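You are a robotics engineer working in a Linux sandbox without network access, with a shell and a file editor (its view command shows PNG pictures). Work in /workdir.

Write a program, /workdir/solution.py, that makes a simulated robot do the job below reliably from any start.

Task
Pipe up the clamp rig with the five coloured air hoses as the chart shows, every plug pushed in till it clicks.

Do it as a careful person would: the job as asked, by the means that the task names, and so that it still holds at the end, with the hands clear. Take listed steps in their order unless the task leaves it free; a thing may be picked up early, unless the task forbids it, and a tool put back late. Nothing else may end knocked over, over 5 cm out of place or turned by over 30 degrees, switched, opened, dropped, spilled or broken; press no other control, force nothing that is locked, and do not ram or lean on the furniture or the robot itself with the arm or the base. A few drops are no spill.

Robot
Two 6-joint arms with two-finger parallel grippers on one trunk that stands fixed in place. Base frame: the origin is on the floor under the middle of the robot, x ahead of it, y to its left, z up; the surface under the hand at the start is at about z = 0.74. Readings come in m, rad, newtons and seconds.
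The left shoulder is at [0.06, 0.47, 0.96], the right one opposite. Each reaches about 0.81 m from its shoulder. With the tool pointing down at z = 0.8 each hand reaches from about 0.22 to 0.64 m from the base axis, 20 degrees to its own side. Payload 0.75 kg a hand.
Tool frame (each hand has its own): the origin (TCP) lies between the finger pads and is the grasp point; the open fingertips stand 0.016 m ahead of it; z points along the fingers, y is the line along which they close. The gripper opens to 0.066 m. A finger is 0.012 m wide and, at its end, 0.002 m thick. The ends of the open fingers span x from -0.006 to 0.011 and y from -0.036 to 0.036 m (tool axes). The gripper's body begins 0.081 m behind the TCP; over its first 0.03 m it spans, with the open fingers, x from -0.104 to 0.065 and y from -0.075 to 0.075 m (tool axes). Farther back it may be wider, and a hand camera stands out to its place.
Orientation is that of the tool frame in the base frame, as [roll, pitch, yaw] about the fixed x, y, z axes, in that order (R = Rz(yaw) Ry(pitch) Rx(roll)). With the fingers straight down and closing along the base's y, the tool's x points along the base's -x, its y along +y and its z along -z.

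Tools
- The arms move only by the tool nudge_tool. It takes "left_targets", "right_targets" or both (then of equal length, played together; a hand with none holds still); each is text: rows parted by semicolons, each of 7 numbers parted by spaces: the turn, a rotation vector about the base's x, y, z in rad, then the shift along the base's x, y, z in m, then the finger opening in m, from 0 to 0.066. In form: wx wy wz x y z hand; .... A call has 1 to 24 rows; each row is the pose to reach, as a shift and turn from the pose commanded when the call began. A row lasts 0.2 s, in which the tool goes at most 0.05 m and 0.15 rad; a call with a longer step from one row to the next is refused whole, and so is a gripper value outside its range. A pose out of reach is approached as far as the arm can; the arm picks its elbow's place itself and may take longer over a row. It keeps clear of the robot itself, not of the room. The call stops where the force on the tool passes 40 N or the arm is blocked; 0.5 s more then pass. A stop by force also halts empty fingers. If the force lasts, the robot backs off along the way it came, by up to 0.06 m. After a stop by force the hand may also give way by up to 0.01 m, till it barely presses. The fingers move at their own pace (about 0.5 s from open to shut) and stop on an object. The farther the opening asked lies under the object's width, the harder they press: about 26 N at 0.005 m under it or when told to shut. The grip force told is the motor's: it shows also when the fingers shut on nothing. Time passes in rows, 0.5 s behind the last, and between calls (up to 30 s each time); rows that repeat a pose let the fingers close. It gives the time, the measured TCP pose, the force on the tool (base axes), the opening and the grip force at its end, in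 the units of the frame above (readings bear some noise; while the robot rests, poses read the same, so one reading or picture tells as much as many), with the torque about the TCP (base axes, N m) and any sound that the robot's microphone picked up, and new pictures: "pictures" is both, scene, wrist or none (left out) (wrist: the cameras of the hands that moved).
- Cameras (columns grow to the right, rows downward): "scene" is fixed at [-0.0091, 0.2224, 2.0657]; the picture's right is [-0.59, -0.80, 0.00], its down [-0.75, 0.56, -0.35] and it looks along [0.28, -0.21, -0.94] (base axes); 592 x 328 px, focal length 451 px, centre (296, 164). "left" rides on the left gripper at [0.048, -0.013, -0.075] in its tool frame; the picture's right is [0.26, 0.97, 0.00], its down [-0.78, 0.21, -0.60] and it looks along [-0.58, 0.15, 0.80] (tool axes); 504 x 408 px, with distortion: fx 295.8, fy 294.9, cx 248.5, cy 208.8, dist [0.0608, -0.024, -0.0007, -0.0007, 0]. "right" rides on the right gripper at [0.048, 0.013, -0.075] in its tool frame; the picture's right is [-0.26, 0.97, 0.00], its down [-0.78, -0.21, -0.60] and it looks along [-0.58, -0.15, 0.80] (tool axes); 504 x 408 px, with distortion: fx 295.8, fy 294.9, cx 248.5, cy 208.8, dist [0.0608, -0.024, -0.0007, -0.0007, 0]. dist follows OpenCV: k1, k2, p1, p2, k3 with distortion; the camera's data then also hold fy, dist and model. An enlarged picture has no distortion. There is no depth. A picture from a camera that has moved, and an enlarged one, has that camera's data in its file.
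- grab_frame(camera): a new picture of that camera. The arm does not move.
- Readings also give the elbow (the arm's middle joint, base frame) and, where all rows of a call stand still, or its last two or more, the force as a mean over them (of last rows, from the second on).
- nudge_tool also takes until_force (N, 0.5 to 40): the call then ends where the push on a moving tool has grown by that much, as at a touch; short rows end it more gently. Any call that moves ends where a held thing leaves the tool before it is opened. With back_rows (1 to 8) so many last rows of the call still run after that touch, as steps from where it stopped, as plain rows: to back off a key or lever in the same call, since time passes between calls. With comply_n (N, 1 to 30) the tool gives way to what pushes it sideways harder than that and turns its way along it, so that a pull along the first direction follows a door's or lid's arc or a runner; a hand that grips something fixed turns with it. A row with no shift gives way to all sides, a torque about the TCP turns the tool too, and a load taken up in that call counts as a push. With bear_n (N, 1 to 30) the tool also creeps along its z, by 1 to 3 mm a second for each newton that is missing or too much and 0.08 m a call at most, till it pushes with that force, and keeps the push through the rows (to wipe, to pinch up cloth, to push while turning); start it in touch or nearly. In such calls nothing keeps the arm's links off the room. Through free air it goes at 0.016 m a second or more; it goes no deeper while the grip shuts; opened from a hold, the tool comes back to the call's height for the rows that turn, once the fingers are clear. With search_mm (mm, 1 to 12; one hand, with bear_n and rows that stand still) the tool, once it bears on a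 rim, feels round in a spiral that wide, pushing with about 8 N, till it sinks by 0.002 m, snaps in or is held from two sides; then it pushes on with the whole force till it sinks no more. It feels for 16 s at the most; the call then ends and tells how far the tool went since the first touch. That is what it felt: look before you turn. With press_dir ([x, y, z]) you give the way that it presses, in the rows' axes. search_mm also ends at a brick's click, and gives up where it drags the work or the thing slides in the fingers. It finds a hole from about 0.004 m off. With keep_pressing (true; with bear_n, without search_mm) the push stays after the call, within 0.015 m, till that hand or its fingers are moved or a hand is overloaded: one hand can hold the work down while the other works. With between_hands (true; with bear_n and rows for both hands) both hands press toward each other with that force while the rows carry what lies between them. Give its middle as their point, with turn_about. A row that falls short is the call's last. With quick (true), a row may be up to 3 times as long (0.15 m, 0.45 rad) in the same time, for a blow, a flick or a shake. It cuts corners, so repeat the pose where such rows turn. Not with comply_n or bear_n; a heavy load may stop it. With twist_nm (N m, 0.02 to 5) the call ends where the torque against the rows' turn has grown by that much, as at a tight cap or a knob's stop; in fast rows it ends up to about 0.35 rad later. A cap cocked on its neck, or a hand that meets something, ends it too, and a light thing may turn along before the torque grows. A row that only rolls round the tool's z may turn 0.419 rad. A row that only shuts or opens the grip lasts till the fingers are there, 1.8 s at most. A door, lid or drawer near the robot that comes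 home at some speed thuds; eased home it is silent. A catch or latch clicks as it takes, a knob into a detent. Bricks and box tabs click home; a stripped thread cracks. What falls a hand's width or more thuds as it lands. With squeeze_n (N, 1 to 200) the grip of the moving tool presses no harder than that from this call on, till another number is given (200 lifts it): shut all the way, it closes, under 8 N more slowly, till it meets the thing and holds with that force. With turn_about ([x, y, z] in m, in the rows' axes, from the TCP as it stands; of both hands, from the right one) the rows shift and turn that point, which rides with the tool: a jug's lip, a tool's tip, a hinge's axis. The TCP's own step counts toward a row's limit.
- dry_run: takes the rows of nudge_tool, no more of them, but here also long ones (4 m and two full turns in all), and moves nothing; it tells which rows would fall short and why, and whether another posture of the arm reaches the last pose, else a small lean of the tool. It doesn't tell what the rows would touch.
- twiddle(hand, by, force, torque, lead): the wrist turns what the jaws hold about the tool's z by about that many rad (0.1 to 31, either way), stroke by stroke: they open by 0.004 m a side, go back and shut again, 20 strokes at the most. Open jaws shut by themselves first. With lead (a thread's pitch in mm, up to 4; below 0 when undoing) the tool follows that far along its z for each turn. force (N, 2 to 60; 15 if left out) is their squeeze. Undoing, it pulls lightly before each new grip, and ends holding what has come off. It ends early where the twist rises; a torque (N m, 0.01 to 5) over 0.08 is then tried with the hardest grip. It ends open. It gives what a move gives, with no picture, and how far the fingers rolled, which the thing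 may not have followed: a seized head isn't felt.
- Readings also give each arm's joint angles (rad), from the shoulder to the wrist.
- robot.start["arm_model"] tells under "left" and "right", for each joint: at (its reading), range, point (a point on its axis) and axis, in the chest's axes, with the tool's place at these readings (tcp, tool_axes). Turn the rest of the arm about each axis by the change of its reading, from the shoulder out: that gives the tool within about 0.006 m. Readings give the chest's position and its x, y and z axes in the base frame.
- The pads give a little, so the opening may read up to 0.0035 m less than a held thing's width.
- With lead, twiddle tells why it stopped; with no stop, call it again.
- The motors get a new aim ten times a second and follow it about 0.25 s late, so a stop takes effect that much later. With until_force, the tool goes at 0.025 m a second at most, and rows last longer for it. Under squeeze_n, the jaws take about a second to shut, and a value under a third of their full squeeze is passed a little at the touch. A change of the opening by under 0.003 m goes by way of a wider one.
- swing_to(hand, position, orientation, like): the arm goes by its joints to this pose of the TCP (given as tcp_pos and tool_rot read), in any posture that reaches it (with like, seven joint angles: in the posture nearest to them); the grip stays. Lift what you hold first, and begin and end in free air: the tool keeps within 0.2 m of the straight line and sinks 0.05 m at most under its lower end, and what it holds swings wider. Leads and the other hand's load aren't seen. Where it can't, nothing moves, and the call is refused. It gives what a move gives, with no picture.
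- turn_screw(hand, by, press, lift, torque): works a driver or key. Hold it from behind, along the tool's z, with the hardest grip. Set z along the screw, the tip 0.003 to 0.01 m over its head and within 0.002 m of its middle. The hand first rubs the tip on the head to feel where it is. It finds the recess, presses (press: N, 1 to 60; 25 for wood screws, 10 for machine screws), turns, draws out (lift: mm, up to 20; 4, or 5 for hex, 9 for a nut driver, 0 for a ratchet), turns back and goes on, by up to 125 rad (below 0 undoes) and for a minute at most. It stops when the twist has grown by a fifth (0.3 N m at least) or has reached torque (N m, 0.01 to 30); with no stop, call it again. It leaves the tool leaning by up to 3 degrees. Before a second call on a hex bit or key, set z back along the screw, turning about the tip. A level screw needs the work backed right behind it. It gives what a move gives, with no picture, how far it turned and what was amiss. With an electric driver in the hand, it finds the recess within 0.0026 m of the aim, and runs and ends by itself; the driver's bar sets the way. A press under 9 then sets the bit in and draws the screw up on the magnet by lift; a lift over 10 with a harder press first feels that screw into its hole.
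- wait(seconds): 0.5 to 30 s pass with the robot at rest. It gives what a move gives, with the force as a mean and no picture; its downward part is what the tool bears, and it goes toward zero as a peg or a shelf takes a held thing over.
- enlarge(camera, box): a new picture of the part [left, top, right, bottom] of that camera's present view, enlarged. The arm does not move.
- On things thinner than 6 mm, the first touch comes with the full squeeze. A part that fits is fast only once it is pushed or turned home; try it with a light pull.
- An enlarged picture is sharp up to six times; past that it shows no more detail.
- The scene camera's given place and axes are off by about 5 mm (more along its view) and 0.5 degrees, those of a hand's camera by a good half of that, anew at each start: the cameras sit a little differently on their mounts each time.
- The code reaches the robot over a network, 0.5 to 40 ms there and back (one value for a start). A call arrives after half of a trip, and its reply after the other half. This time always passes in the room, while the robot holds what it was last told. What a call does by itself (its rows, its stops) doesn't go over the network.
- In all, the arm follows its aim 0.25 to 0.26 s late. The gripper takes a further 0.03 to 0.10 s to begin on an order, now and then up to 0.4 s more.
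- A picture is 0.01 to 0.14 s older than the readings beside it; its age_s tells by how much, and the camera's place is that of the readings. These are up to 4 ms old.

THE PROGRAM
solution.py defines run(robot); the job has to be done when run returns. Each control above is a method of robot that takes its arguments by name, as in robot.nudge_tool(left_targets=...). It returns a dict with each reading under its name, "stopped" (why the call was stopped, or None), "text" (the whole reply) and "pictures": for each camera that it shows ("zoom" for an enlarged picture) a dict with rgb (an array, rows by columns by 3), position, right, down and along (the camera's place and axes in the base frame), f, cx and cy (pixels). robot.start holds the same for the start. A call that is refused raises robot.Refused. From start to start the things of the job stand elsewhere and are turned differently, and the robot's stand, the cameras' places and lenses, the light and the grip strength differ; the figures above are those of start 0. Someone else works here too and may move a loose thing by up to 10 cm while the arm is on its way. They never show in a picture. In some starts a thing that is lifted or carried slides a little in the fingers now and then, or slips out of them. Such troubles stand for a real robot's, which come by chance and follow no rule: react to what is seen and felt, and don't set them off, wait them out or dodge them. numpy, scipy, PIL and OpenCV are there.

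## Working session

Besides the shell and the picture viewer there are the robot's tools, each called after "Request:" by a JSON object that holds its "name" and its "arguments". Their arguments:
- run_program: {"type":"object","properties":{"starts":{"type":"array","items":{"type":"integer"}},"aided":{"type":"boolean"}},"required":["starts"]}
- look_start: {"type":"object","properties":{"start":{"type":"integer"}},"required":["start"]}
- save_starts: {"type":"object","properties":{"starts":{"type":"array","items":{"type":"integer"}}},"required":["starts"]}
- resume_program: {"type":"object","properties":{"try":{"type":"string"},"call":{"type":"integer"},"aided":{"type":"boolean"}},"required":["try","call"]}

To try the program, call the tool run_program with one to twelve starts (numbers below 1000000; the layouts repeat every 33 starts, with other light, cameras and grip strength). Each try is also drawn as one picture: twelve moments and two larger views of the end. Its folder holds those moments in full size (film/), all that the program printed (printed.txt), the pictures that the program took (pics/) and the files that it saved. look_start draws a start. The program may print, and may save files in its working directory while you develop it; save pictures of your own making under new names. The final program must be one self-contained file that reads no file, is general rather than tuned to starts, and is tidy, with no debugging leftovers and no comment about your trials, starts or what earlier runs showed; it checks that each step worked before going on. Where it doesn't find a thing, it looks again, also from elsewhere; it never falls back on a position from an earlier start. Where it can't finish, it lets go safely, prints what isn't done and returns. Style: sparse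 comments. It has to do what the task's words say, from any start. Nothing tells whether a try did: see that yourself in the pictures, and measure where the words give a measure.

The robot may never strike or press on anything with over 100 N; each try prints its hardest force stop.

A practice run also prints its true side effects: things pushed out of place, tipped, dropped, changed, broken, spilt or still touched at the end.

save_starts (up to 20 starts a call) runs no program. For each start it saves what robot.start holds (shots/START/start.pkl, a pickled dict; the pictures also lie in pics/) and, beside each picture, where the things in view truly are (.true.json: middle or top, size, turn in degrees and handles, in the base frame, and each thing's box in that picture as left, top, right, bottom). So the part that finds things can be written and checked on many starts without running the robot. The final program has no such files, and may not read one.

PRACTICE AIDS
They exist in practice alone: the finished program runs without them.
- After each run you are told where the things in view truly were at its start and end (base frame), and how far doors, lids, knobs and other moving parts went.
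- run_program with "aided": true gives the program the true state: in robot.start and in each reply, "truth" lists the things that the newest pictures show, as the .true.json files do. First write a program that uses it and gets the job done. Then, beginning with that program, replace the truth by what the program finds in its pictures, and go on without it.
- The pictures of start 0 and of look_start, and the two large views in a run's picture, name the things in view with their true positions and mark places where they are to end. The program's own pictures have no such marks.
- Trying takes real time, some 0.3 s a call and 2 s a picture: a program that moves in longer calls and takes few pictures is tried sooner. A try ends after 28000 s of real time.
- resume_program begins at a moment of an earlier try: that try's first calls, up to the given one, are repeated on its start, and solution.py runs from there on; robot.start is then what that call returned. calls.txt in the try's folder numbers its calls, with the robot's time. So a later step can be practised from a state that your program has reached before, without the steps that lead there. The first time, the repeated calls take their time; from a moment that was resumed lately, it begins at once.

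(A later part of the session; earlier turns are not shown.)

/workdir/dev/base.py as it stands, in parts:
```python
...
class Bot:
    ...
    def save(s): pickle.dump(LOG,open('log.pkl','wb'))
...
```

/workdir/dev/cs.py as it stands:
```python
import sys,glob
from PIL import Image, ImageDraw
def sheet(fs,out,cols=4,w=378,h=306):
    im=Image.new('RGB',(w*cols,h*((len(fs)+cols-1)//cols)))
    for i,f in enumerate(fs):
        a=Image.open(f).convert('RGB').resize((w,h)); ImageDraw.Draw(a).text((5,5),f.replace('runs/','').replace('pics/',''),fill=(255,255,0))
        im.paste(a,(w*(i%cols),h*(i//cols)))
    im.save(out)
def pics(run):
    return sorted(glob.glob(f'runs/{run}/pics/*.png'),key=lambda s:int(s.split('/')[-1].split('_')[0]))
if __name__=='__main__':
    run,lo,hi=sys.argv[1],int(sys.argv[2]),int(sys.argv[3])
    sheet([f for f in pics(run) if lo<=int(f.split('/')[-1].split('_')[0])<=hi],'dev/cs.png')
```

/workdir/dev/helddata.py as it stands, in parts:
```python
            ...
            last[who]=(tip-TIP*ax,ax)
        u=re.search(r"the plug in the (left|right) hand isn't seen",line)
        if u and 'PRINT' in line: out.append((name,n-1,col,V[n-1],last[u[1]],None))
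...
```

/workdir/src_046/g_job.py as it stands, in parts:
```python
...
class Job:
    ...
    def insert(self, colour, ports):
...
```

View /workdir/dev/last_a.png

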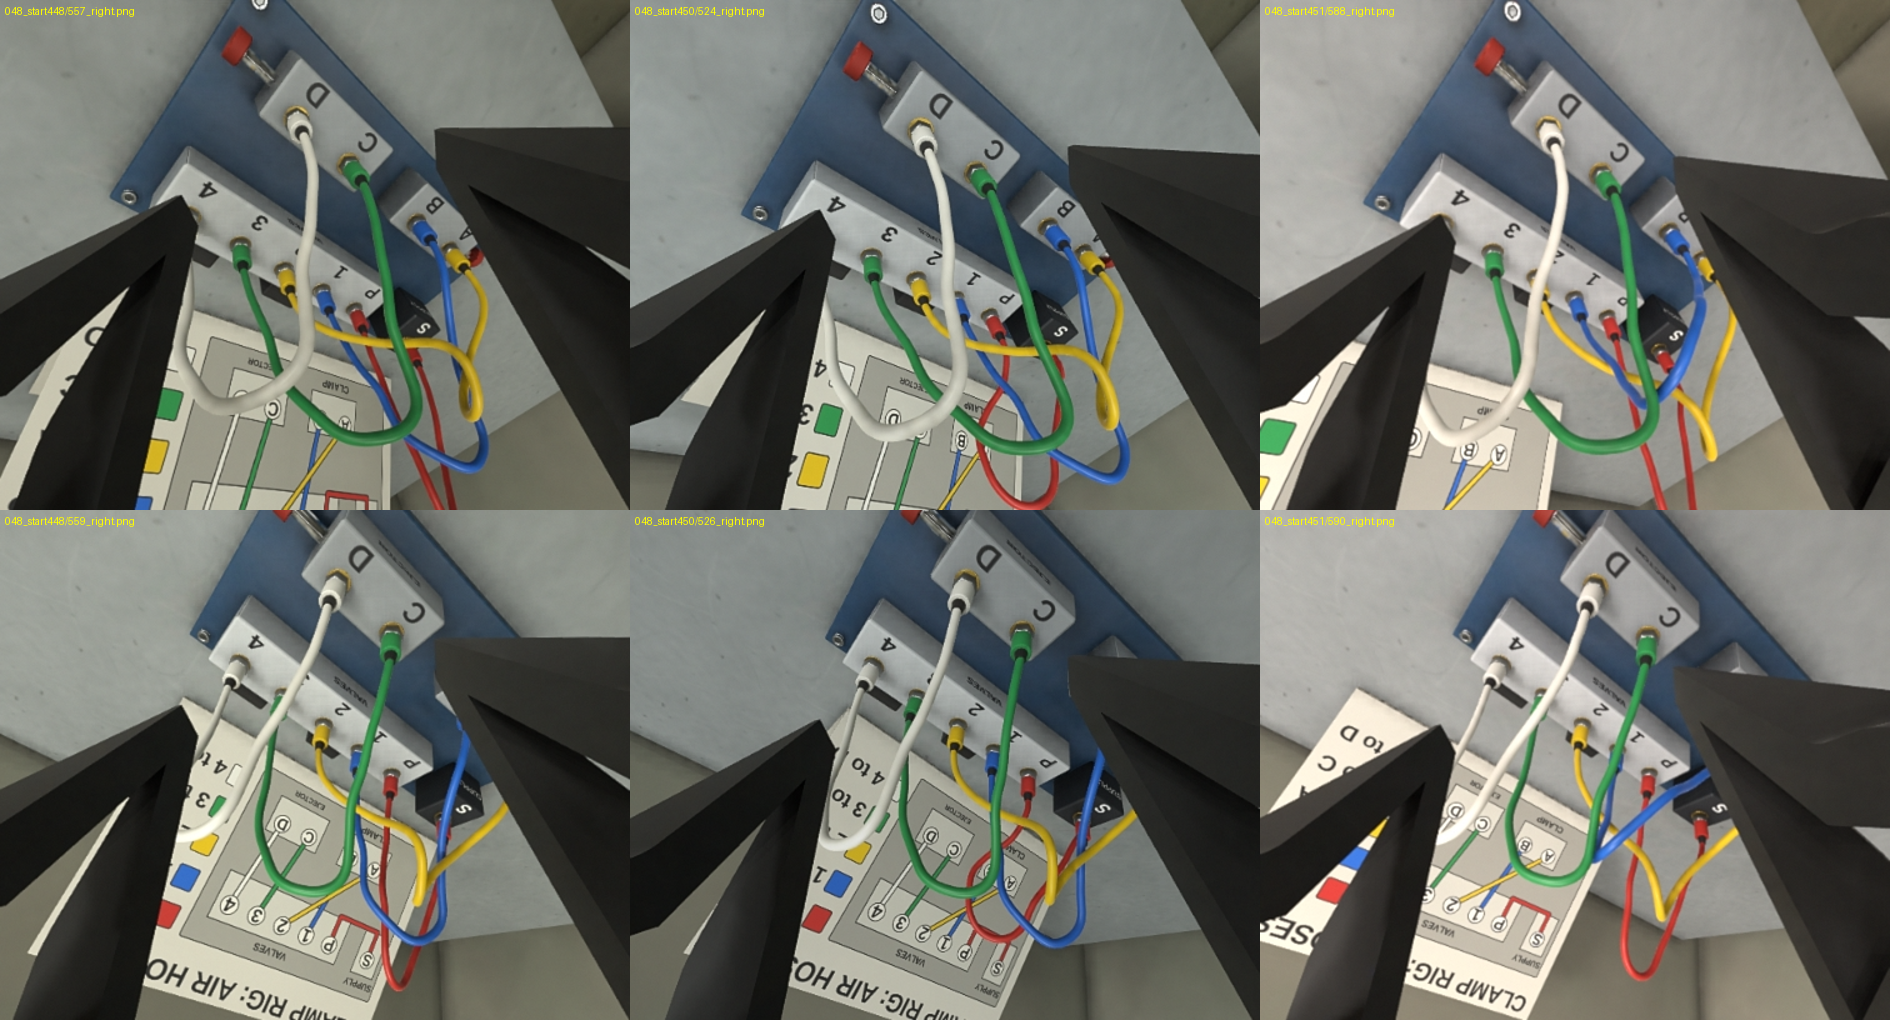

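View /workdir/dev/last_b.png

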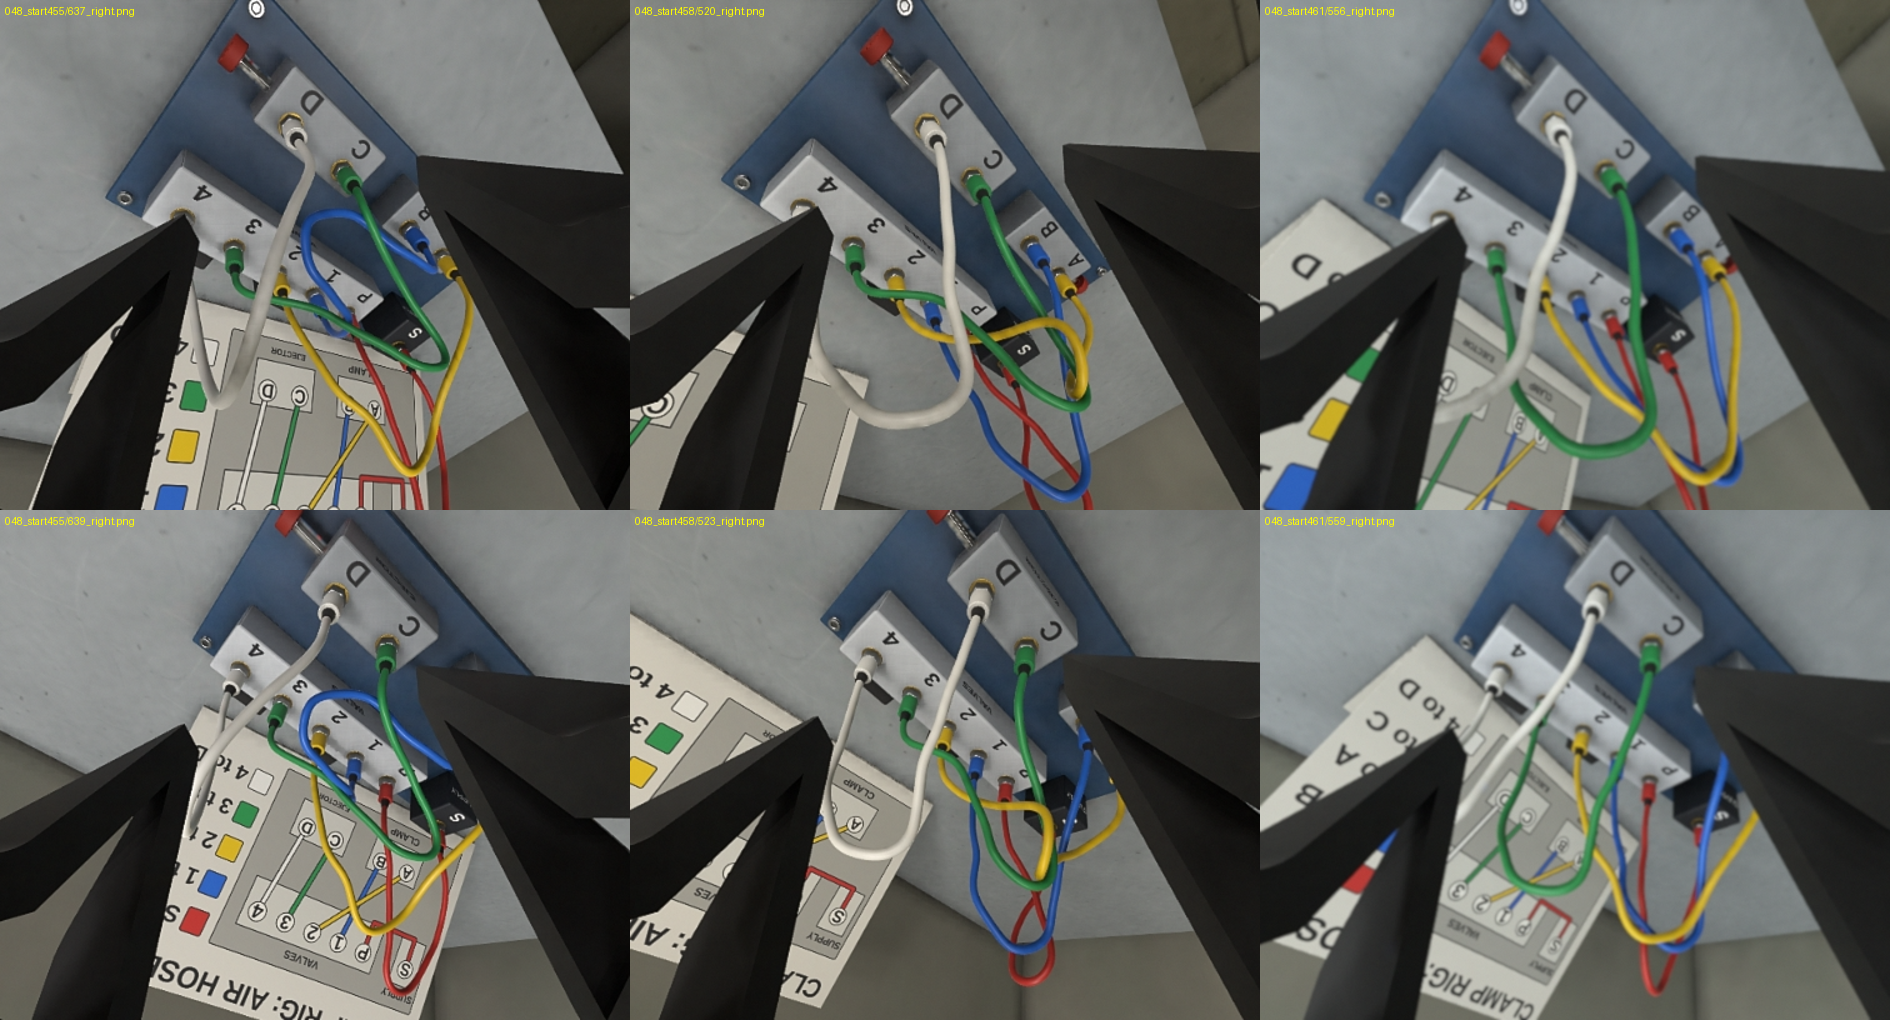

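View /workdir/dev/last_c.png

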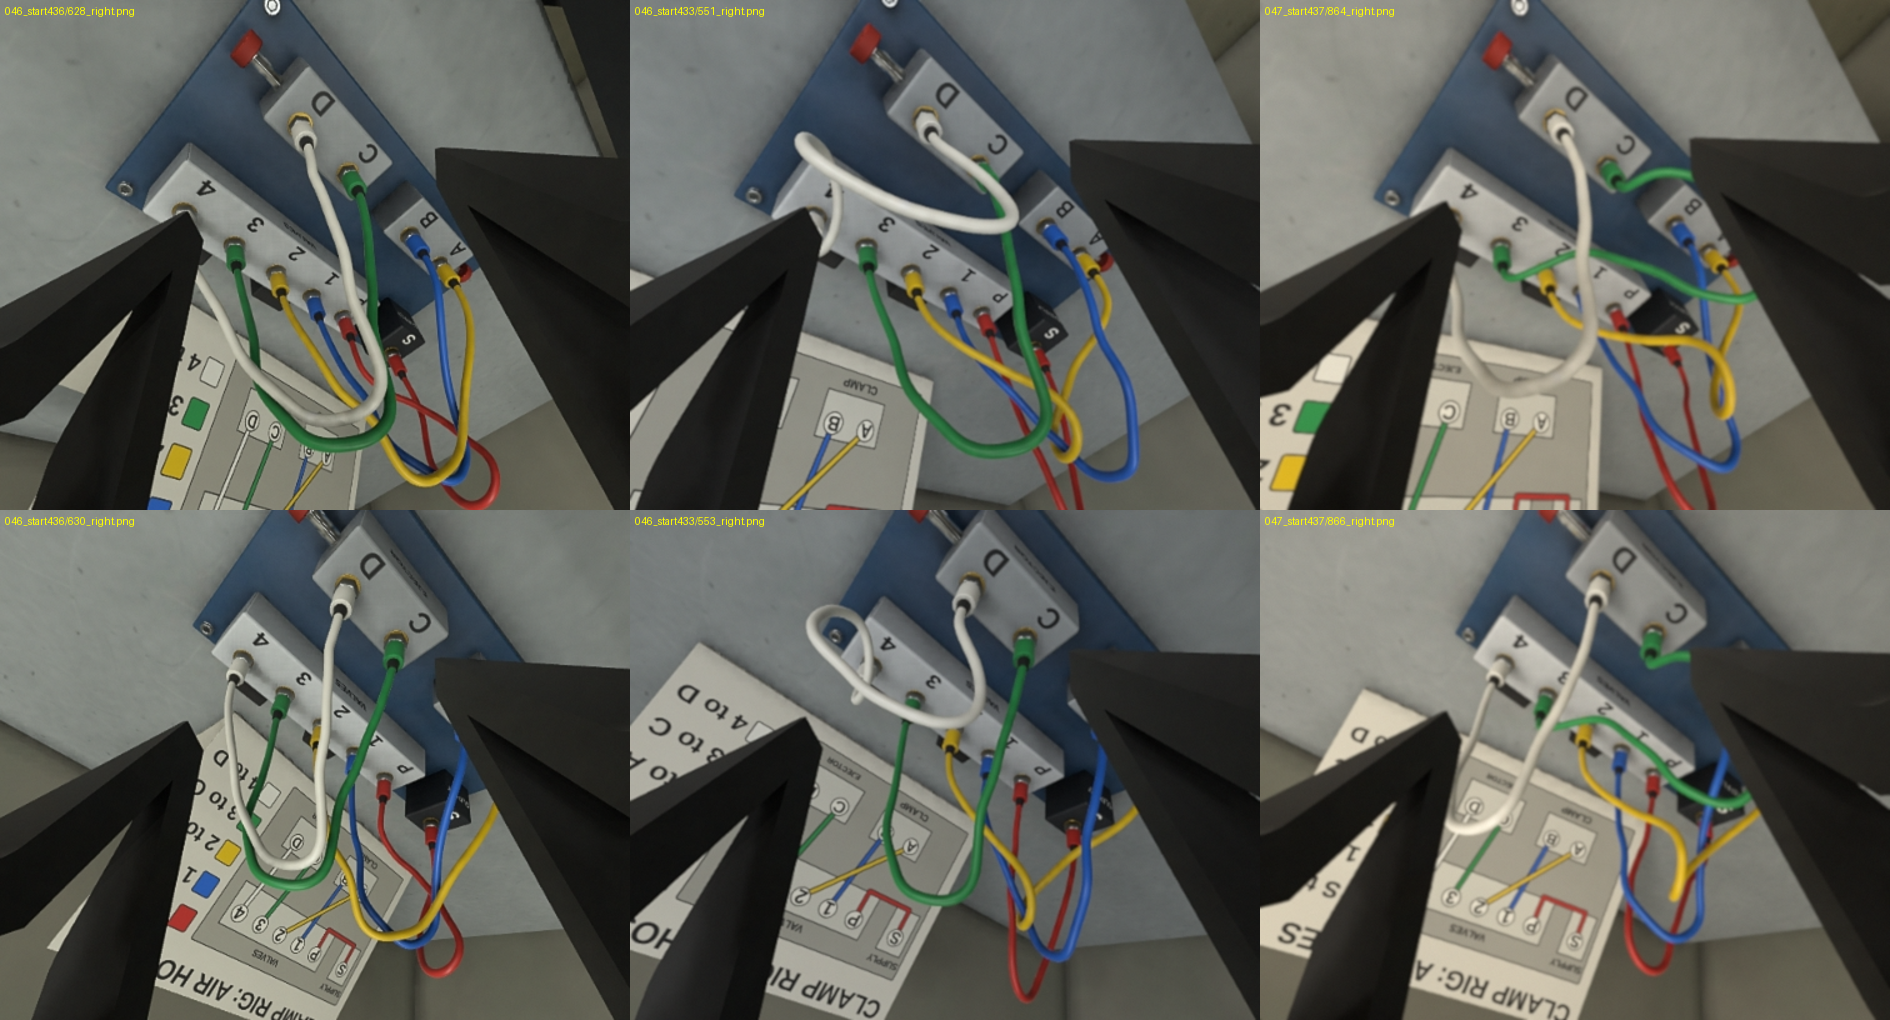

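View /workdir/dev/last_d.png

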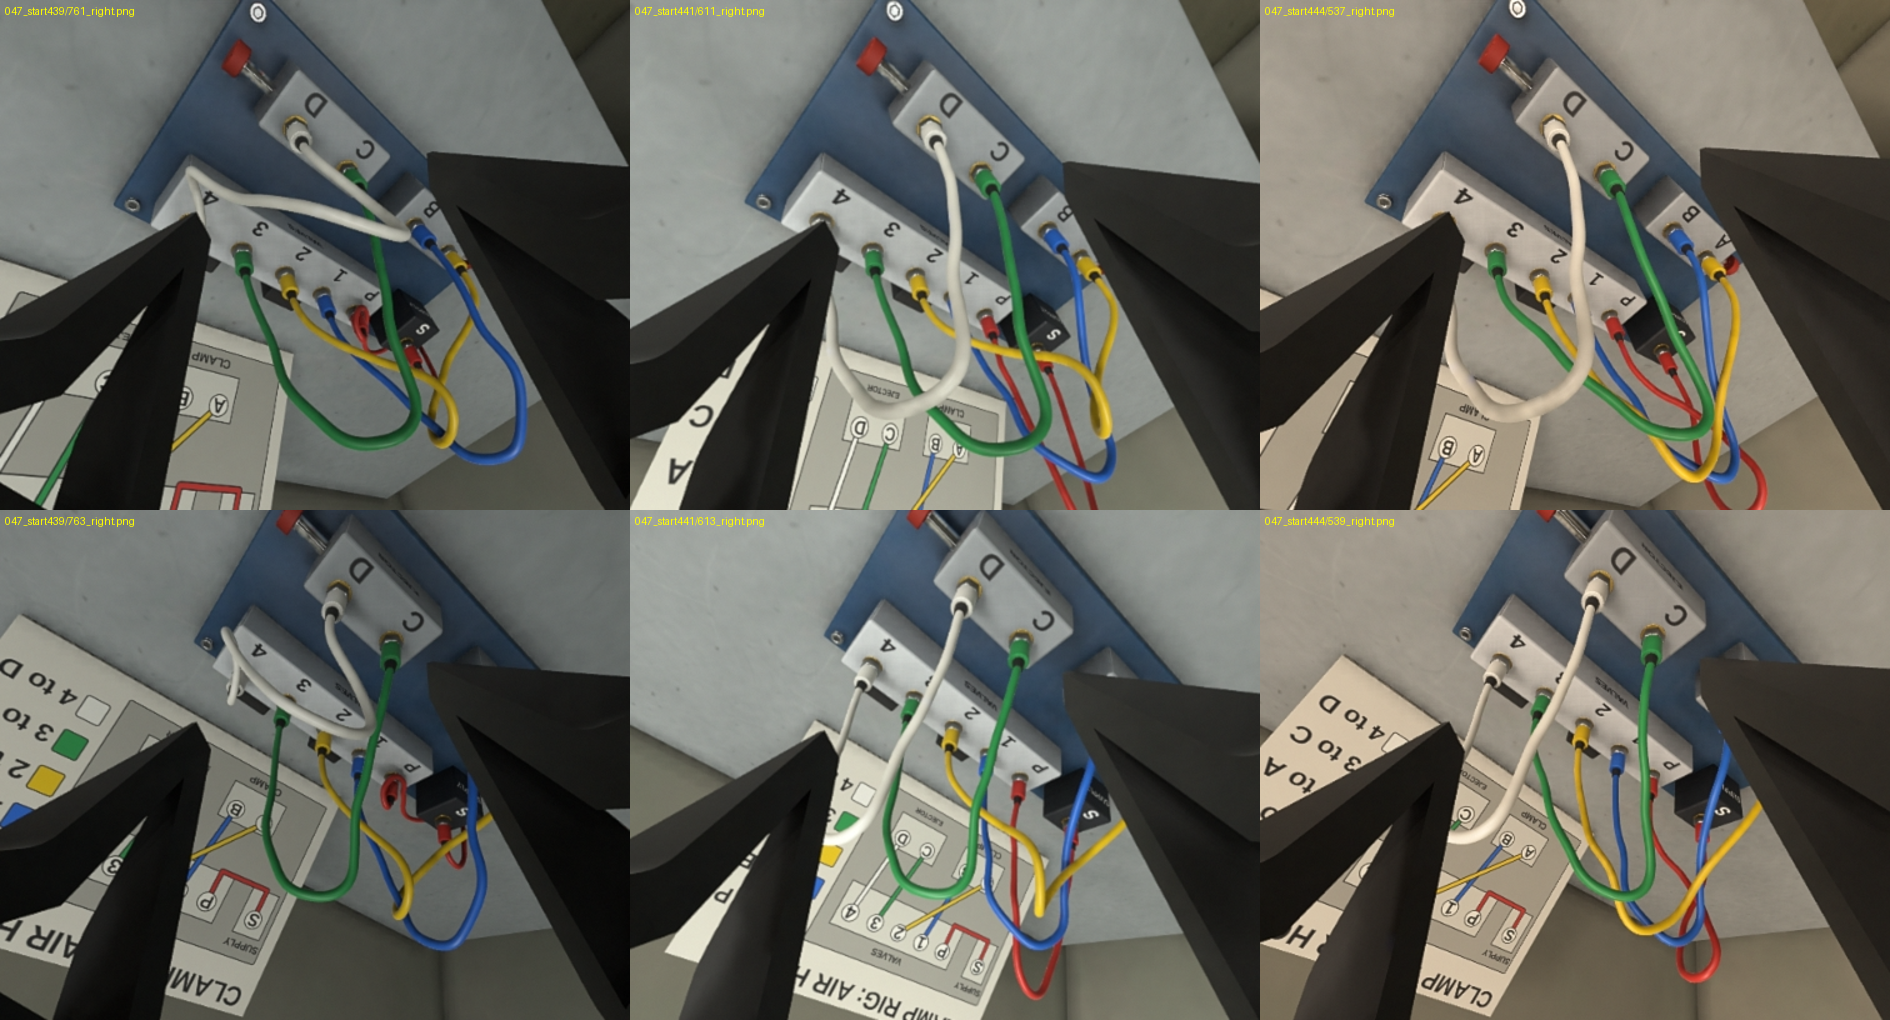

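```bash
cd /workdir && cat > dev/closeC.py <<'E'
import sys, numpy as np, cv2
sys.path.insert(0,'dev')
from cs import pics
from PIL import Image, ImageDraw
un=['048_start448','048_start450','048_start451','048_start455','048_start458','048_start461','046_start436','046_start433','047_start437','047_start439','047_start441','047_start444']
li=['048_start449','048_start452','048_start457','048_start459','048_start460','047_start434']
im=Image.new('RGB',(6*300,3*300))
for i,r in enumerate(un+li):
    f=[f for f in pics(r) if f.endswith('right.png')][-1]
    a=np.array(Image.open(f).convert('RGB')).astype(int)
    g=((a[...,1]-a[...,0]>35)&(a[...,1]-a[...,2]>18)).astype(np.uint8)
    g[:, :280]=0; g[:,340:]=0; g[150:]=0
    g=cv2.erode(g,np.ones((3,3),np.uint8))
    ys,xs=np.nonzero(g); y=ys.min(); x=int(xs[ys<y+8].mean())
    c=Image.open(f).convert('RGB').crop((x-25,y-22,x+25,y+28)).resize((300,300),Image.BICUBIC)
    ImageDraw.Draw(c).text((4,4),r+(' listed' if r in li else ''),fill=(255,255,0))
    im.paste(c,(300*(i%6),300*(i//6)))
im.save('dev/closeC.png')
E
python3 dev/closeC.py; for r in 452 460; do echo == $r; cat runs/048_start$r/printed.txt; grep -n -i "stop\|force" runs/048_start$r/calls.txt | head; done
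```

```text
== 452
red hose: the plug in the right hand can't be brought to its port
red hose: the plug in the left hand didn't click into port S
red hose: the red plug is no longer where it was
red hose: the red plug is no longer where it was
red hose: the red plug is no longer where it was
red hose: something is in the way to the red plug
red hose: a move was stopped: stopped in row 4 (left hand): the force on the tool passed its limit at 40 N (the readings are from after the stop); the commanded pose is now the measured one
All five hoses have clicked in at both ends.
== 460
green hose: the plug in the left hand is not held
green hose: a move was stopped: stopped in row 1 (left hand): the held thing left the tool; the commanded pose is now the measured one
white hose: the plug in the right hand is not held
All five hoses have clicked in at both ends.
```

View /workdir/dev/closeC.png

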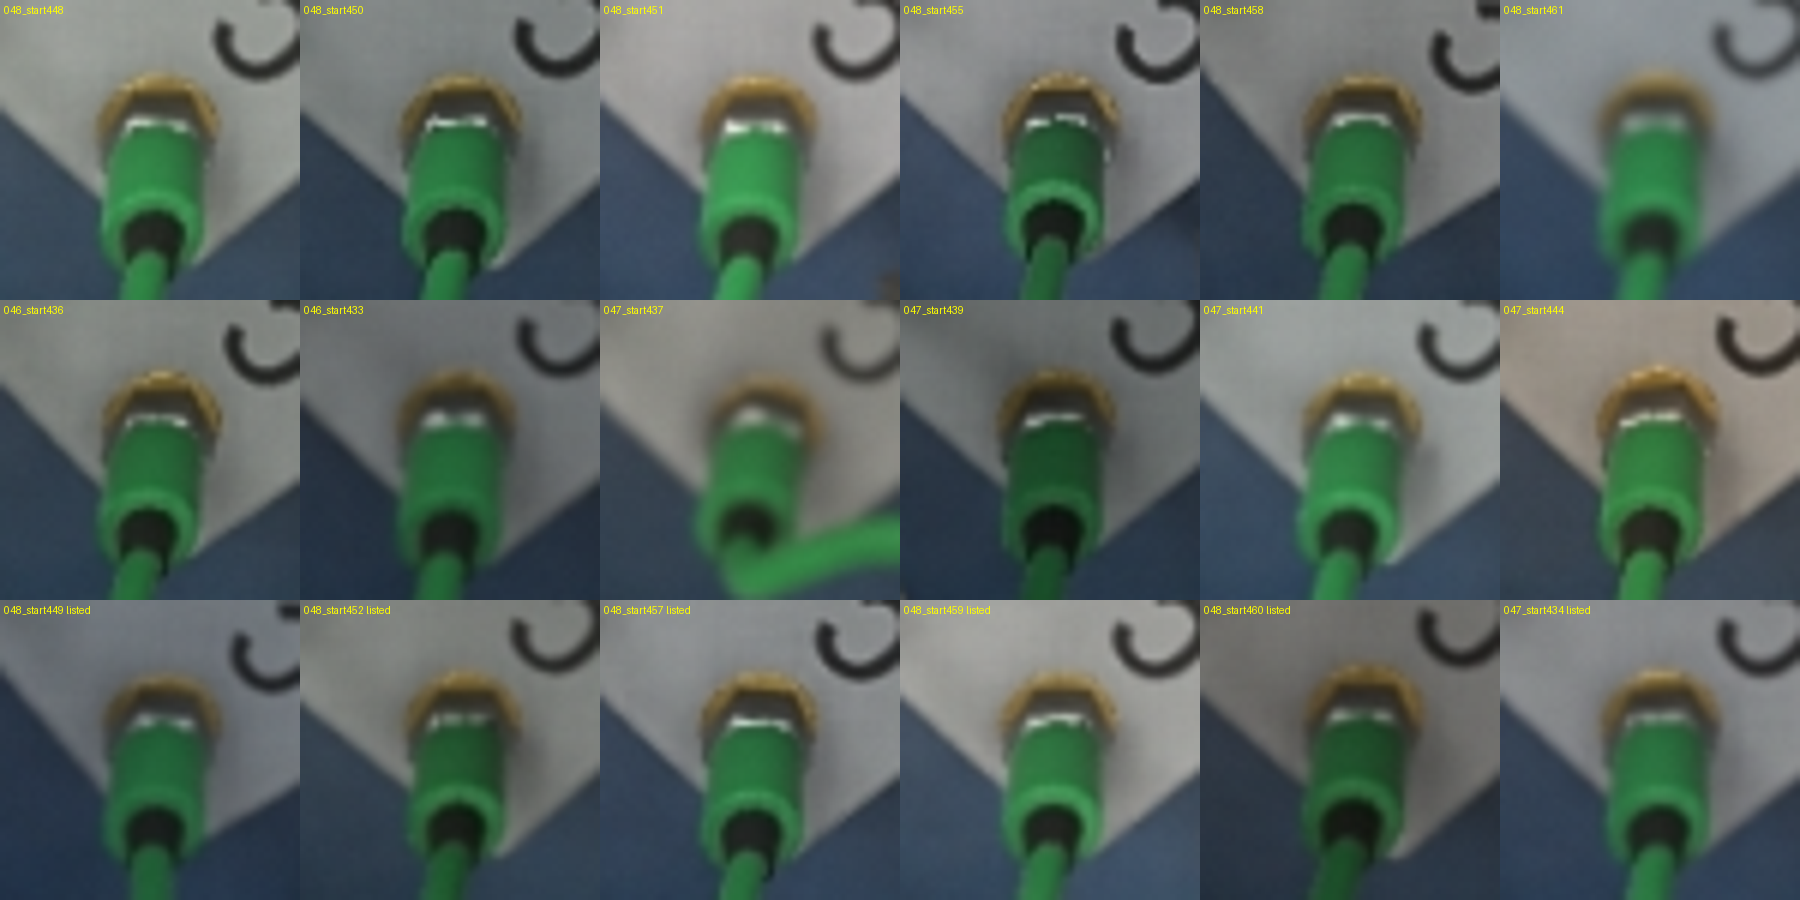

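View /workdir/runs/048_start460/film.png

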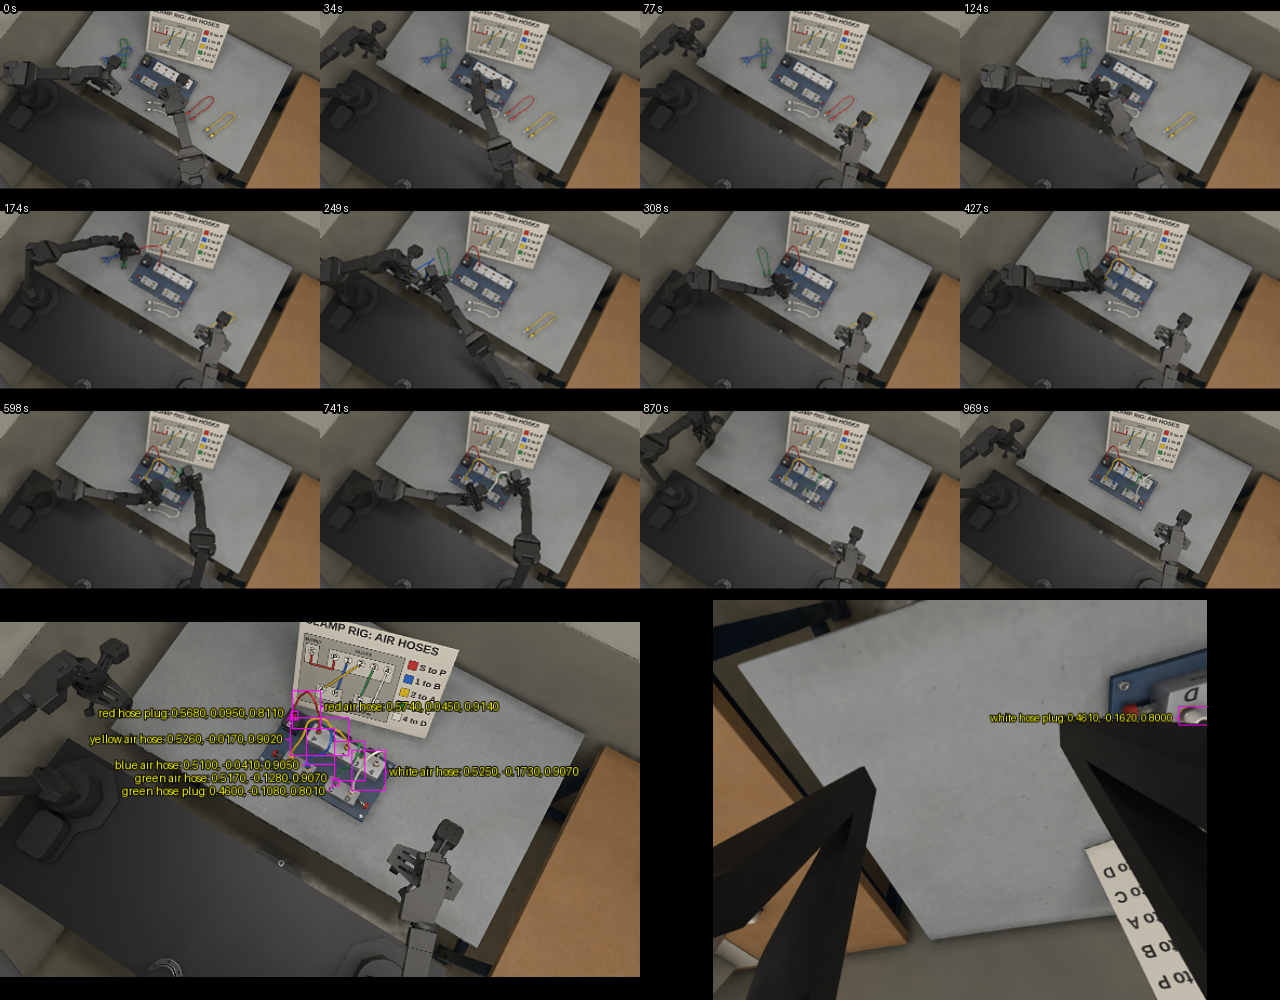

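```bash
cd /workdir && ls runs | head -8; echo; for r in $(ls runs | head -3); do echo == $r; wc -l runs/$r/solution.py; grep -c truth runs/$r/solution.py; head -3 runs/$r/printed.txt | cut -c1-200; done
echo; echo "same program in all:"; md5sum runs/04[678]_start*/solution.py | cut -d' ' -f1 | sort | uniq -c
echo "done lines:"; grep -l "All five hoses have clicked" runs/04[678]_start*/printed.txt | wc -l
echo "lost grip:"; grep -l "not held\|left the tool" runs/04[678]_start*/printed.txt | sed 's/.*start//;s/\/.*//' | xargs
echo "left the tool:"; grep -l "left the tool" runs/04[678]_start*/printed.txt | sed 's/.*start//;s/\/.*//' | xargs
echo "in the way:"; grep -l "in the way" runs/04[678]_start*/printed.txt | sed 's/.*start//;s/\/.*//' | xargs
echo "no click:"; grep -l "didn't click" runs/04[678]_start*/printed.txt | sed 's/.*start//;s/\/.*//' | xargs
echo "come out:"; grep -l "come out" runs/04[678]_start*/printed.txt | sed 's/.*start//;s/\/.*//' | xargs
echo; cat runs/04[678]_start*/printed.txt | sed -E 's/^(red|blue|yellow|green|white) hose: //; s/(red|blue|yellow|green|white) plug/X plug/; s/(left|right) hand/H hand/; s/row [0-9]+/row N/' | cut -c1-140 | sort | uniq -c | sort -rn
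```

```text
004_start0
005_start15
005_start25
006_start15
007_start0
007_start13
007_start8
008_start13

== 004_start0
51 runs/004_start0/solution.py
1
/workdir/runs/004_start0
left go [0.35 0.35 1.  ] err [ 2.3 -3.7  2.7] [-0.2  0.5 -0.2] F [7.5, -3.4, 0.9] w 0.0659 t 1.8 real 0.9
right go [ 0.36 -0.07  0.92] err [-2.8 -5.3  0.3] [-0.4 -0.1  0.1] F [-6.0, -9.7, -0.9] w 0.066 t 3.5 real 1.6
== 005_start15
70 runs/005_start15/solution.py
1
left go [0.35 0.35 1.1 ] err [ 4.  -3.7  1.4] [-0.7  0.2  0.1] F [7.6, -3.3, 3.5] w 0.0662 t 2.0 real 1.0
right go [ 0.4 -0.1  1. ] err [-1.3 -4.4 -1.8] [ 0.1 -0.1  0. ] F [-9.4, -10.4, -5.4] w 0.015 t 3.3 real 0.7
right go [ 0.4  -0.1   0.95] err [2.1 1.8 6.6] [ 0.5 -0.5 -0. ] F [2.1, 1.7, 4.4] w 0.015 t 4.2 real 0.6
== 005_start25
70 runs/005_start25/solution.py
1
left go [0.35 0.35 1.1 ] err [ 3.4 -3.4  0.6] [-0.2  0.4 -0.1] F [8.1, -3.1, 3.8] w 0.0659 t 2.0 real 1.0
right go [ 0.4 -0.1  1. ] err [-0.2 -1.7  3.6] [-0.  -0.4  0. ] F [-3.4, -4.7, 0.1] w 0.0147 t 3.4 real 0.7
right go [ 0.4  -0.1   0.95] err [1.5 0.5 3.7] [ 0.2 -0.5  0. ] F [0.7, 1.0, 2.9] w 0.0147 t 4.3 real 0.5

same program in all:
     33 b86446fb0c50dbc2097aebcdc185abeb
done lines:
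33
lost grip:
430 431 432 436 438 454 437 441 455 460
left the tool:
430 432 436 438 454 441 455 460
in the way:
429 430 431 438 453 440 452
no click:
452 455
come out:


     33 All five hoses have clicked in at both ends.
      9 something is in the way to the X plug
      8 a move was stopped: stopped in row N (H hand): the held thing left the tool; the commanded pose is now the measured one
      7 the plug in the H hand is not held
      5 the X plug is no longer where it was
      4 there is no free way for the arm
      4 the plug in the H hand has to be laid down better
      3 the plug in the H hand can't be brought to its port
      2 the plug in the H hand didn't click into port S
      1 the right arm can't reach that far
      1 the plug in the H hand hangs its hose so that the far plug can't be gripped
      1 the green hose wasn't caught
      1 the X plug didn't go into port C
      1 port C is hidden
      1 no loose X plug was found that can be gripped
      1 a move was stopped: stopped in row N (H hand): the force on the tool passed its limit at 40 N (the readings are from after the stop); the co
```

```bash
cd /workdir && sed -n 566,640p solution.py; sed -n 1639,1745p solution.py; sed -n 1920,2080p solution.py
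```

```text
class Station:
    """The robot with what is known of it."""

    def __init__(self, robot):
        self.robot, self.state = robot, robot.start
        self.clicked = self.popped = False
        self.cal = Calibration()
        self.gain = {hand: np.ones(3, np.float32) for hand in HANDS}
        self.arms = {hand: Arm(self, hand) for hand in HANDS}
        for hand, arm in self.arms.items():
            pic = robot.start["pictures"].get(hand) or self.act("grab_frame", camera=hand)["pictures"][hand]
            arm.lens = View(self.cal, hand, pic, arm.read(), arm.width)

    def act(self, name, **arguments):
        try:
            reply = getattr(self.robot, name)(**arguments)
        except self.robot.Refused as refusal:
            raise Halt(f"{name} was refused: {refusal}") from None
        if "left_tcp_pos" in reply:
            self.state = reply
        heard = reply.get("heard") or ""
        self.clicked, self.popped = self.clicked or "snap" in heard, self.popped or "pop" in heard
        return reply

    def rebase(self):
        for arm in self.arms.values():
            arm.rebase()

    def follow(self, paths, openings=None):
        """Leads one or both arms along joint paths."""
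        before = {arm: arm.read() for arm in paths}
        for arm, opening in (openings or {}).items():
            arm.opening = arm.opening if opening is None else opening
        reply = self.play({arm: arm.commands(path) for arm, path in paths.items()})
        for arm, path in paths.items():
            arm.learn(before[arm], path)
        return reply

    def play(self, paths):
        """Sends joint commands as rows of tool poses."""
        count = max(len(path) for path in paths.values())
        tracks = {arm: np.array([arm.command, *path]) for arm, path in paths.items()}

        def at(arm, s):
            track = tracks[arm]
            x = s * (len(track) - 1)
            i = min(int(x), len(track) - 2)
            return track[i] + (x - i) * (track[i + 1] - track[i])

        def cut(s0, s1):
            ends = [(fk(arm.hand, at(arm, s0)), fk(arm.hand, at(arm, s1))) for arm in paths]
            rows = max(max(norm(a[0] - b[0]) / 0.047, norm(turn_of(a[1] @ b[1].T)) / 0.14) for a, b in ends)
            rows = max(rows, *(np.abs(at(arm, s1) - at(arm, s0)).max() / 0.25 for arm in paths)) / min(arm.pace for arm in paths)
            stops = np.linspace(s0, s1, int(rows) + 2)
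            return [s1] if rows < 1 else [s for a, b in zip(stops, stops[1:]) for s in cut(a, b)]

        marks = [s for k in range(count) for s in cut(k / count, (k + 1) / count)]
        for first in range(0, len(marks), 24):
            chunk, targets = marks[first:first + 24], {}
            for arm in paths:
                p0, R0 = fk(arm.hand, arm.command)
                poses = [fk(arm.hand, at(arm, s)) for s in chunk]
                targets[f"{arm.hand}_targets"] = ";".join(
                    " ".join(f"{x:.5f}" for x in (*turn_of(R @ R0.T), *(p - p0), arm.opening)) for p, R in poses)
            reply = self.act("nudge_tool", **targets)
            if reply["stopped"]:
                for arm in paths:
                    arm.pace = 0.25
                self.rebase()
                raise Halt(f"a move was stopped: {reply['stopped']}")
            for arm in paths:
                arm.command = at(arm, chunk[-1])
        return reply


    def refind(self, view, colour, plug):
        found = improve([view], colour, plug, 0.003, 0.1)
        if found.score < 0.5:
            near = find_plugs([view], colour, plug.centre - 0.035, plug.centre + 0.035, plug.axis)
            near = [p for p in near if p.axis @ plug.axis > 0.8 and norm(p.centre - plug.centre) < 0.03]
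            found = max([found] + near, key=lambda p: p.score - 5 * norm(p.centre - plug.centre))
        if found.score < (0.3 if colour == "white" else 0.4):
            raise Halt(f"the {colour} plug is no longer where it was")
        return polish([view], colour, found)

    def take(self, arm, colour, plug, side, slant, neighbour=None):
        """Grips a plug, looking twice on the way in."""
        opening, shift = 0.028, np.zeros(3)
        if neighbour is not None:
            y = grasp_pose(plug, side, slant)[1][:, 1]
            apart = (neighbour.centre - plug.centre) @ y
            if abs(apart) < 0.034 and norm(neighbour.centre - plug.centre) < 0.05:
                opening = 0.024
                shift = y * np.sign(apart) * min(0, max(abs(apart) / 2, 0.0085) - 0.013)
        depth, self.room.free_end = self.room.grip_depth(arm, plug, side, slant), plug.centre
        p, R = grasp_pose(plug, side, slant, depth)
        self.room.travel({arm: arm.reach(p + shift - 0.07 * R[:, 2], R)}, opening)
        plug = self.refind(arm.look(), colour, plug)
        for _ in range(3):
            p, R = grasp_pose(plug, side, slant, depth)
            arm.move(p + shift - 0.03 * R[:, 2], R, step=0.012)
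            before, plug = plug, self.refind(arm.look(plug.at(-0.008), 2), colour, plug)
            if norm(plug.centre - before.centre) < 0.007:
                break
        p = grasp_pose(plug, side, slant, depth)[0] + shift
        for back in (0, 0.025):
            if back:
                arm.move(p - back * R[:, 2], R, step=0.008)
            arm.move(p - 0.007 * R[:, 2], R, step=0.006)
            if norm(p - arm.pose()[0]) > 0.015:
                raise Halt(f"something is in the way to the {colour} plug")
            if arm.close_in(p, R) < 0.003:
                break
        held = plug.within(*arm.pose())
        arm.stay(0.0, 4)
        arm.held, self.room.free_end, self.missed = Plug(held.centre * [1, 0, 1], held.axis * [1, 0, 1]), None, []
        arm.check_grip()

    def gauge_held(self, arm, colour):
        """Measures how the plug sits between the fingers; returns how far its tip has moved there."""
        arm.check_grip()
        view = arm.look(arm.held.placed(*arm.pose()).at(-0.004), 2.2)
        plug = find_held(view, colour, arm.held)
        if plug.score < 0.33:
            raise BadGrip(arm, "isn't seen")
        before, arm.held = arm.held, plug
        return norm(arm.held.at(TIP) - before.at(TIP))

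    def draw_out(self, arm, colour, plug, stretch, side, slant):
        """Lifts a plug that is hemmed in by a stretch of its hose."""
        p, R = grasp_pose(stretch, side, slant, self.room.grip_depth(arm, stretch, side, slant))
        self.room.travel({arm: arm.reach(p - 0.07 * R[:, 2], R)}, 0.028)
        arm.move(p - 0.007 * R[:, 2], R, step=0.008)
        arm.close_in(p, R)
        arm.stay(0.0, 4)
        if not EMPTY < arm.width < HOLD_RANGE[0]:
            raise Halt(f"the {colour} hose wasn't caught")
        arm.held = Plug(stretch.at(norm(plug.centre - stretch.centre)), stretch.axis).within(*arm.pose())
        for back in (0, 0.06):
            arm.move(p + 0.045 * UP - back * R[:, 2], R, step=0.008)

    def holds(self, arm, plug, hose, ports):
        """The ways to get hold of a plug, by itself or by a stretch of its hose: (cost, what is gripped, side, slant)."""
        other = self.other(arm)
        parked, good = body(other, other.solve(*park_pose(other.hand))), self.room.slants(arm, ports)
        unfit = len(ports) == 1 and arm not in self.takers
        things = [(plug, (44, 50, 56, 63, 80, 95, 115), 4 * unfit)]
        if self.room.anchor is not None and self.setbacks:
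            axes = unit(hose[:-2] - hose[2:])
            things += [(Plug(hose[k + 1] - GRIP_AT * axes[k], axes[k]), (50, 63, 80), 4 + 0.25 * k) for k in range(4)]
        for thing, slants, base in things:
            for cost, side, slant in self.room.grasps(arm, thing, slants, parked, hose if thing.axis[2] < -0.5 else None):
                cost += sum(0.5 + 1.5 * (a is arm and s @ side > 0.9) for a, c, s in self.tried if norm(c - thing.centre) < 0.02)
                yield base + cost + 2 * (thing is plug and round(np.degrees(slant)) not in good), thing, side, slant

    def fetch(self, colour, ports):
        """Picks up a loose plug; any grip will do where the right one isn't possible."""
        options = []
        for plugs, views in self.locate(colour):
            for plug in plugs:
                hose = trace_hose(views, colour, plug)
                options += [(cost + norm(shoulder(arm.hand) - plug.centre) - plug.score, arm, plug, *hold)
                            for arm in self.arms.values() for cost, *hold in self.holds(arm, plug, hose, ports)]
            if options:
                break
            self.tried += [(None, plug.centre, UP) for plug in plugs]
        else:
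            raise Halt(f"no loose {colour} plug was found that can be gripped")
        _, arm, plug, thing, side, slant = min(options, key=lambda option: option[0])
        self.tried.append((arm, thing.centre, side))
        self.park(self.other(arm))
        if thing is not plug:
            self.draw_out(arm, colour, plug, thing, side, slant)
            raise BadGrip(arm, "hangs by its hose and has to be set down")
        self.take(arm, colour, plug, side, slant, next((p for p in plugs if p is not plug), None))
        p, R = arm.pose()
        arm.move(p + 0.03 * UP, R, step=0.008)
        self.gauge_held(arm, colour)
        if slant > 1.2:
            raise BadGrip(arm, "has to be laid down better")
        self.room.travel({arm: self.room.lifted(arm, arm.read(), 0.05 if len(ports) == 1 else TABLE + 0.33 - p[2])})

            raise Halt(f"port {port} is hidden")
        return stroke

    def seat(self, colour):
        """Pushes the entered plug home. One that was let go without a click is gripped anew where it stands."""
        stroke = self.entered
        arm, port = stroke.arm, stroke.port
        again = not arm.held and not self.station.clicked
        if again:
            self.entered = None
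            lean = min(self.room.leans(arm, nominal_hold(), stroke.socket), default=(0, stroke.lean))[1]
            self.take(arm, colour, Plug(stroke.socket + 0.012 * UP, -UP), heading(lean), SLANT)
            self.gauge_held(arm, colour)
            self.entered = stroke = Stroke(arm, port, np.r_[arm.tip[:2], stroke.socket[2]], lean)
        deep = again and stroke.height < SEATED - TIP + 0.002
        if not (stroke.push() if arm.held else self.station.clicked):
            self.gauge_held(arm, colour)
            if stroke.height > INSIDE + 0.002 or arm.held.placed(*arm.pose()).axis[2] > -0.9:
                self.entered = None
                stroke.withdraw()
                raise Halt(f"the {colour} plug missed port {port}")
            if not again:
                raise BadGrip(arm, f"didn't click into port {port}")
            if stroke.pull():
                self.entered = None
                raise Halt(f"the {colour} plug didn't click into port {port}")
            if not deep:
                raise BadGrip(arm, f"is stuck in port {port}")
        self.entered = None
        self.room.seated[port] = colour
        self.let_go(arm)
        self.park(arm)

    # Going on after setbacks

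    def let_go(self, arm):
        arm.follow([arm.read()])
        arm.held = None
        arm.stay(RELEASE)
        p, R = arm.pose()
        for way in (-0.08 * R[:, 2], -0.04 * R[:, 2] + 0.04 * UP, 0.05 * UP):
            path = arm.line(p + way, R, 0.012)
            if path:
                arm.follow(path)
                break

    def put_down(self, arm):
        """Lets go, over the table unless something else bears the hose."""
        anchor = self.room.anchor
        if arm.width > EMPTY and not self.other(arm).held and not self.entered:
            places = self.room.lying_places(arm)[:3]
            if anchor is not None:
                places[:0] = self.room.standing_places(arm, self.takers)[:3]
            for q in places:
                with contextlib.suppress(NoWay):
                    if arm.width < HOLD_RANGE[0]:
                        # A plug that is held by its hose hangs low.
                        self.room.travel({arm: self.room.lifted(arm, q, 0.08)})
                    self.room.travel({arm: q})
                    break
        if anchor is not None:
            # The hose draws its plug a little toward the rig.
            self.room.free_end = np.r_[arm.tip[:2] + 0.04 * unit((anchor - arm.tip)[:2]), TABLE + 0.025]
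        self.let_go(arm)

    def pass_on(self, arm, colour):
        """Sets the last plug of a hose down for the other hand."""
        self.gauge_held(arm, colour)
        self.put_down(arm)
        self.park(arm)
        views = [self.look_down(self.other(arm), self.room.free_end, 0.24, slope, 0.26) for slope in (-0.2, 0.2)]
        self.overview = [view for view in views if view]

    def recover(self, trouble):
        holders = [arm for arm in self.arms.values() if arm.held]
        bad = [arm for arm in holders if not HOLD_RANGE[0] < arm.width < HOLD_RANGE[1]]
        if isinstance(trouble, BadGrip):
            bad = [arm for arm in holders if arm in bad or arm is trouble.arm]
        elif self.entered:
            bad = [arm for arm in holders if arm in bad or arm is self.entered.arm]
        elif self.setbacks % 3 == 0:
            bad = bad or holders[:1]
        for arm in bad:
            self.put_down(arm)
        for arm in self.arms.values():
            if not arm.held and not (self.entered and arm is self.entered.arm):
                if arm.opening < WIDE and arm not in bad:
                    self.let_go(arm)
                self.park(arm)
        if self.station.popped and not self.entered:
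            self.inspect()
        if not any(arm.held for arm in self.arms.values()):
            self.overview = []

    def step(self, colour, todo):
        holders = [arm for arm in self.arms.values() if arm.held]
        if self.entered:
            self.seat(colour)
        elif len(holders) == len(todo) == 1 and holders[0] not in self.takers:
            self.pass_on(holders[0], colour)
        elif len(holders) == len(todo):
            self.insert(colour, todo)
        elif holders:
            self.hand_over(holders[0], colour, todo)
        else:
            self.fetch(colour, todo)

    def pipe(self, colour, ports):
        """Plugs in both ends of one hose."""
        self.room.hose, self.room.free_end, self.room.blind = colour, None, []
        self.ports, self.setbacks, self.tried, trouble = ports, 0, [], None
        for _ in range(40):
            try:
                if trouble:
                    self.recover(trouble)
                    trouble = None
                todo = [port for port in ports if port not in self.room.seated]
                if not todo:
                    return
                self.step(colour, todo)
            except Halt as halt:
                print(f"{colour} hose: {halt}")
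                self.setbacks, trouble = self.setbacks + 1, halt
                if self.setbacks == 10:
                    break
        self.clear_hands()

    def clear_hands(self):
        for arm in self.arms.values():
            for release in (self.put_down, self.let_go):
                if arm.held:
                    with contextlib.suppress(Halt):
                        release(arm)
        self.entered, self.overview = None, []
        for arm in self.arms.values():
            with contextlib.suppress(Halt):
                self.park(arm)


def run(robot):
    job = Job(robot)
    try:
        calibrate(job.station)
        chart = job.read_chart()
    except Halt as halt:
        print(f"Not done: no hose is plugged in, as {halt}.")
        return
    # From left to right, so that the finished hoses stay out of the way.
    colours = sorted(chart, key=lambda colour: -min(PORTS[port][1] for port in chart[colour]))
    for _ in range(3):
        for colour in colours:
            job.pipe(colour, chart[colour])
        with contextlib.suppress(Halt):
            job.inspect()
        job.clear_hands()
        if len(job.room.seated) == len(PORTS):
            print("All five hoses have clicked in at both ends.")
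            return
    for colour in colours:
        for port in set(chart[colour]) - set(job.room.seated):
            print(f"Not done: the {colour} hose isn't in port {port}.")
```

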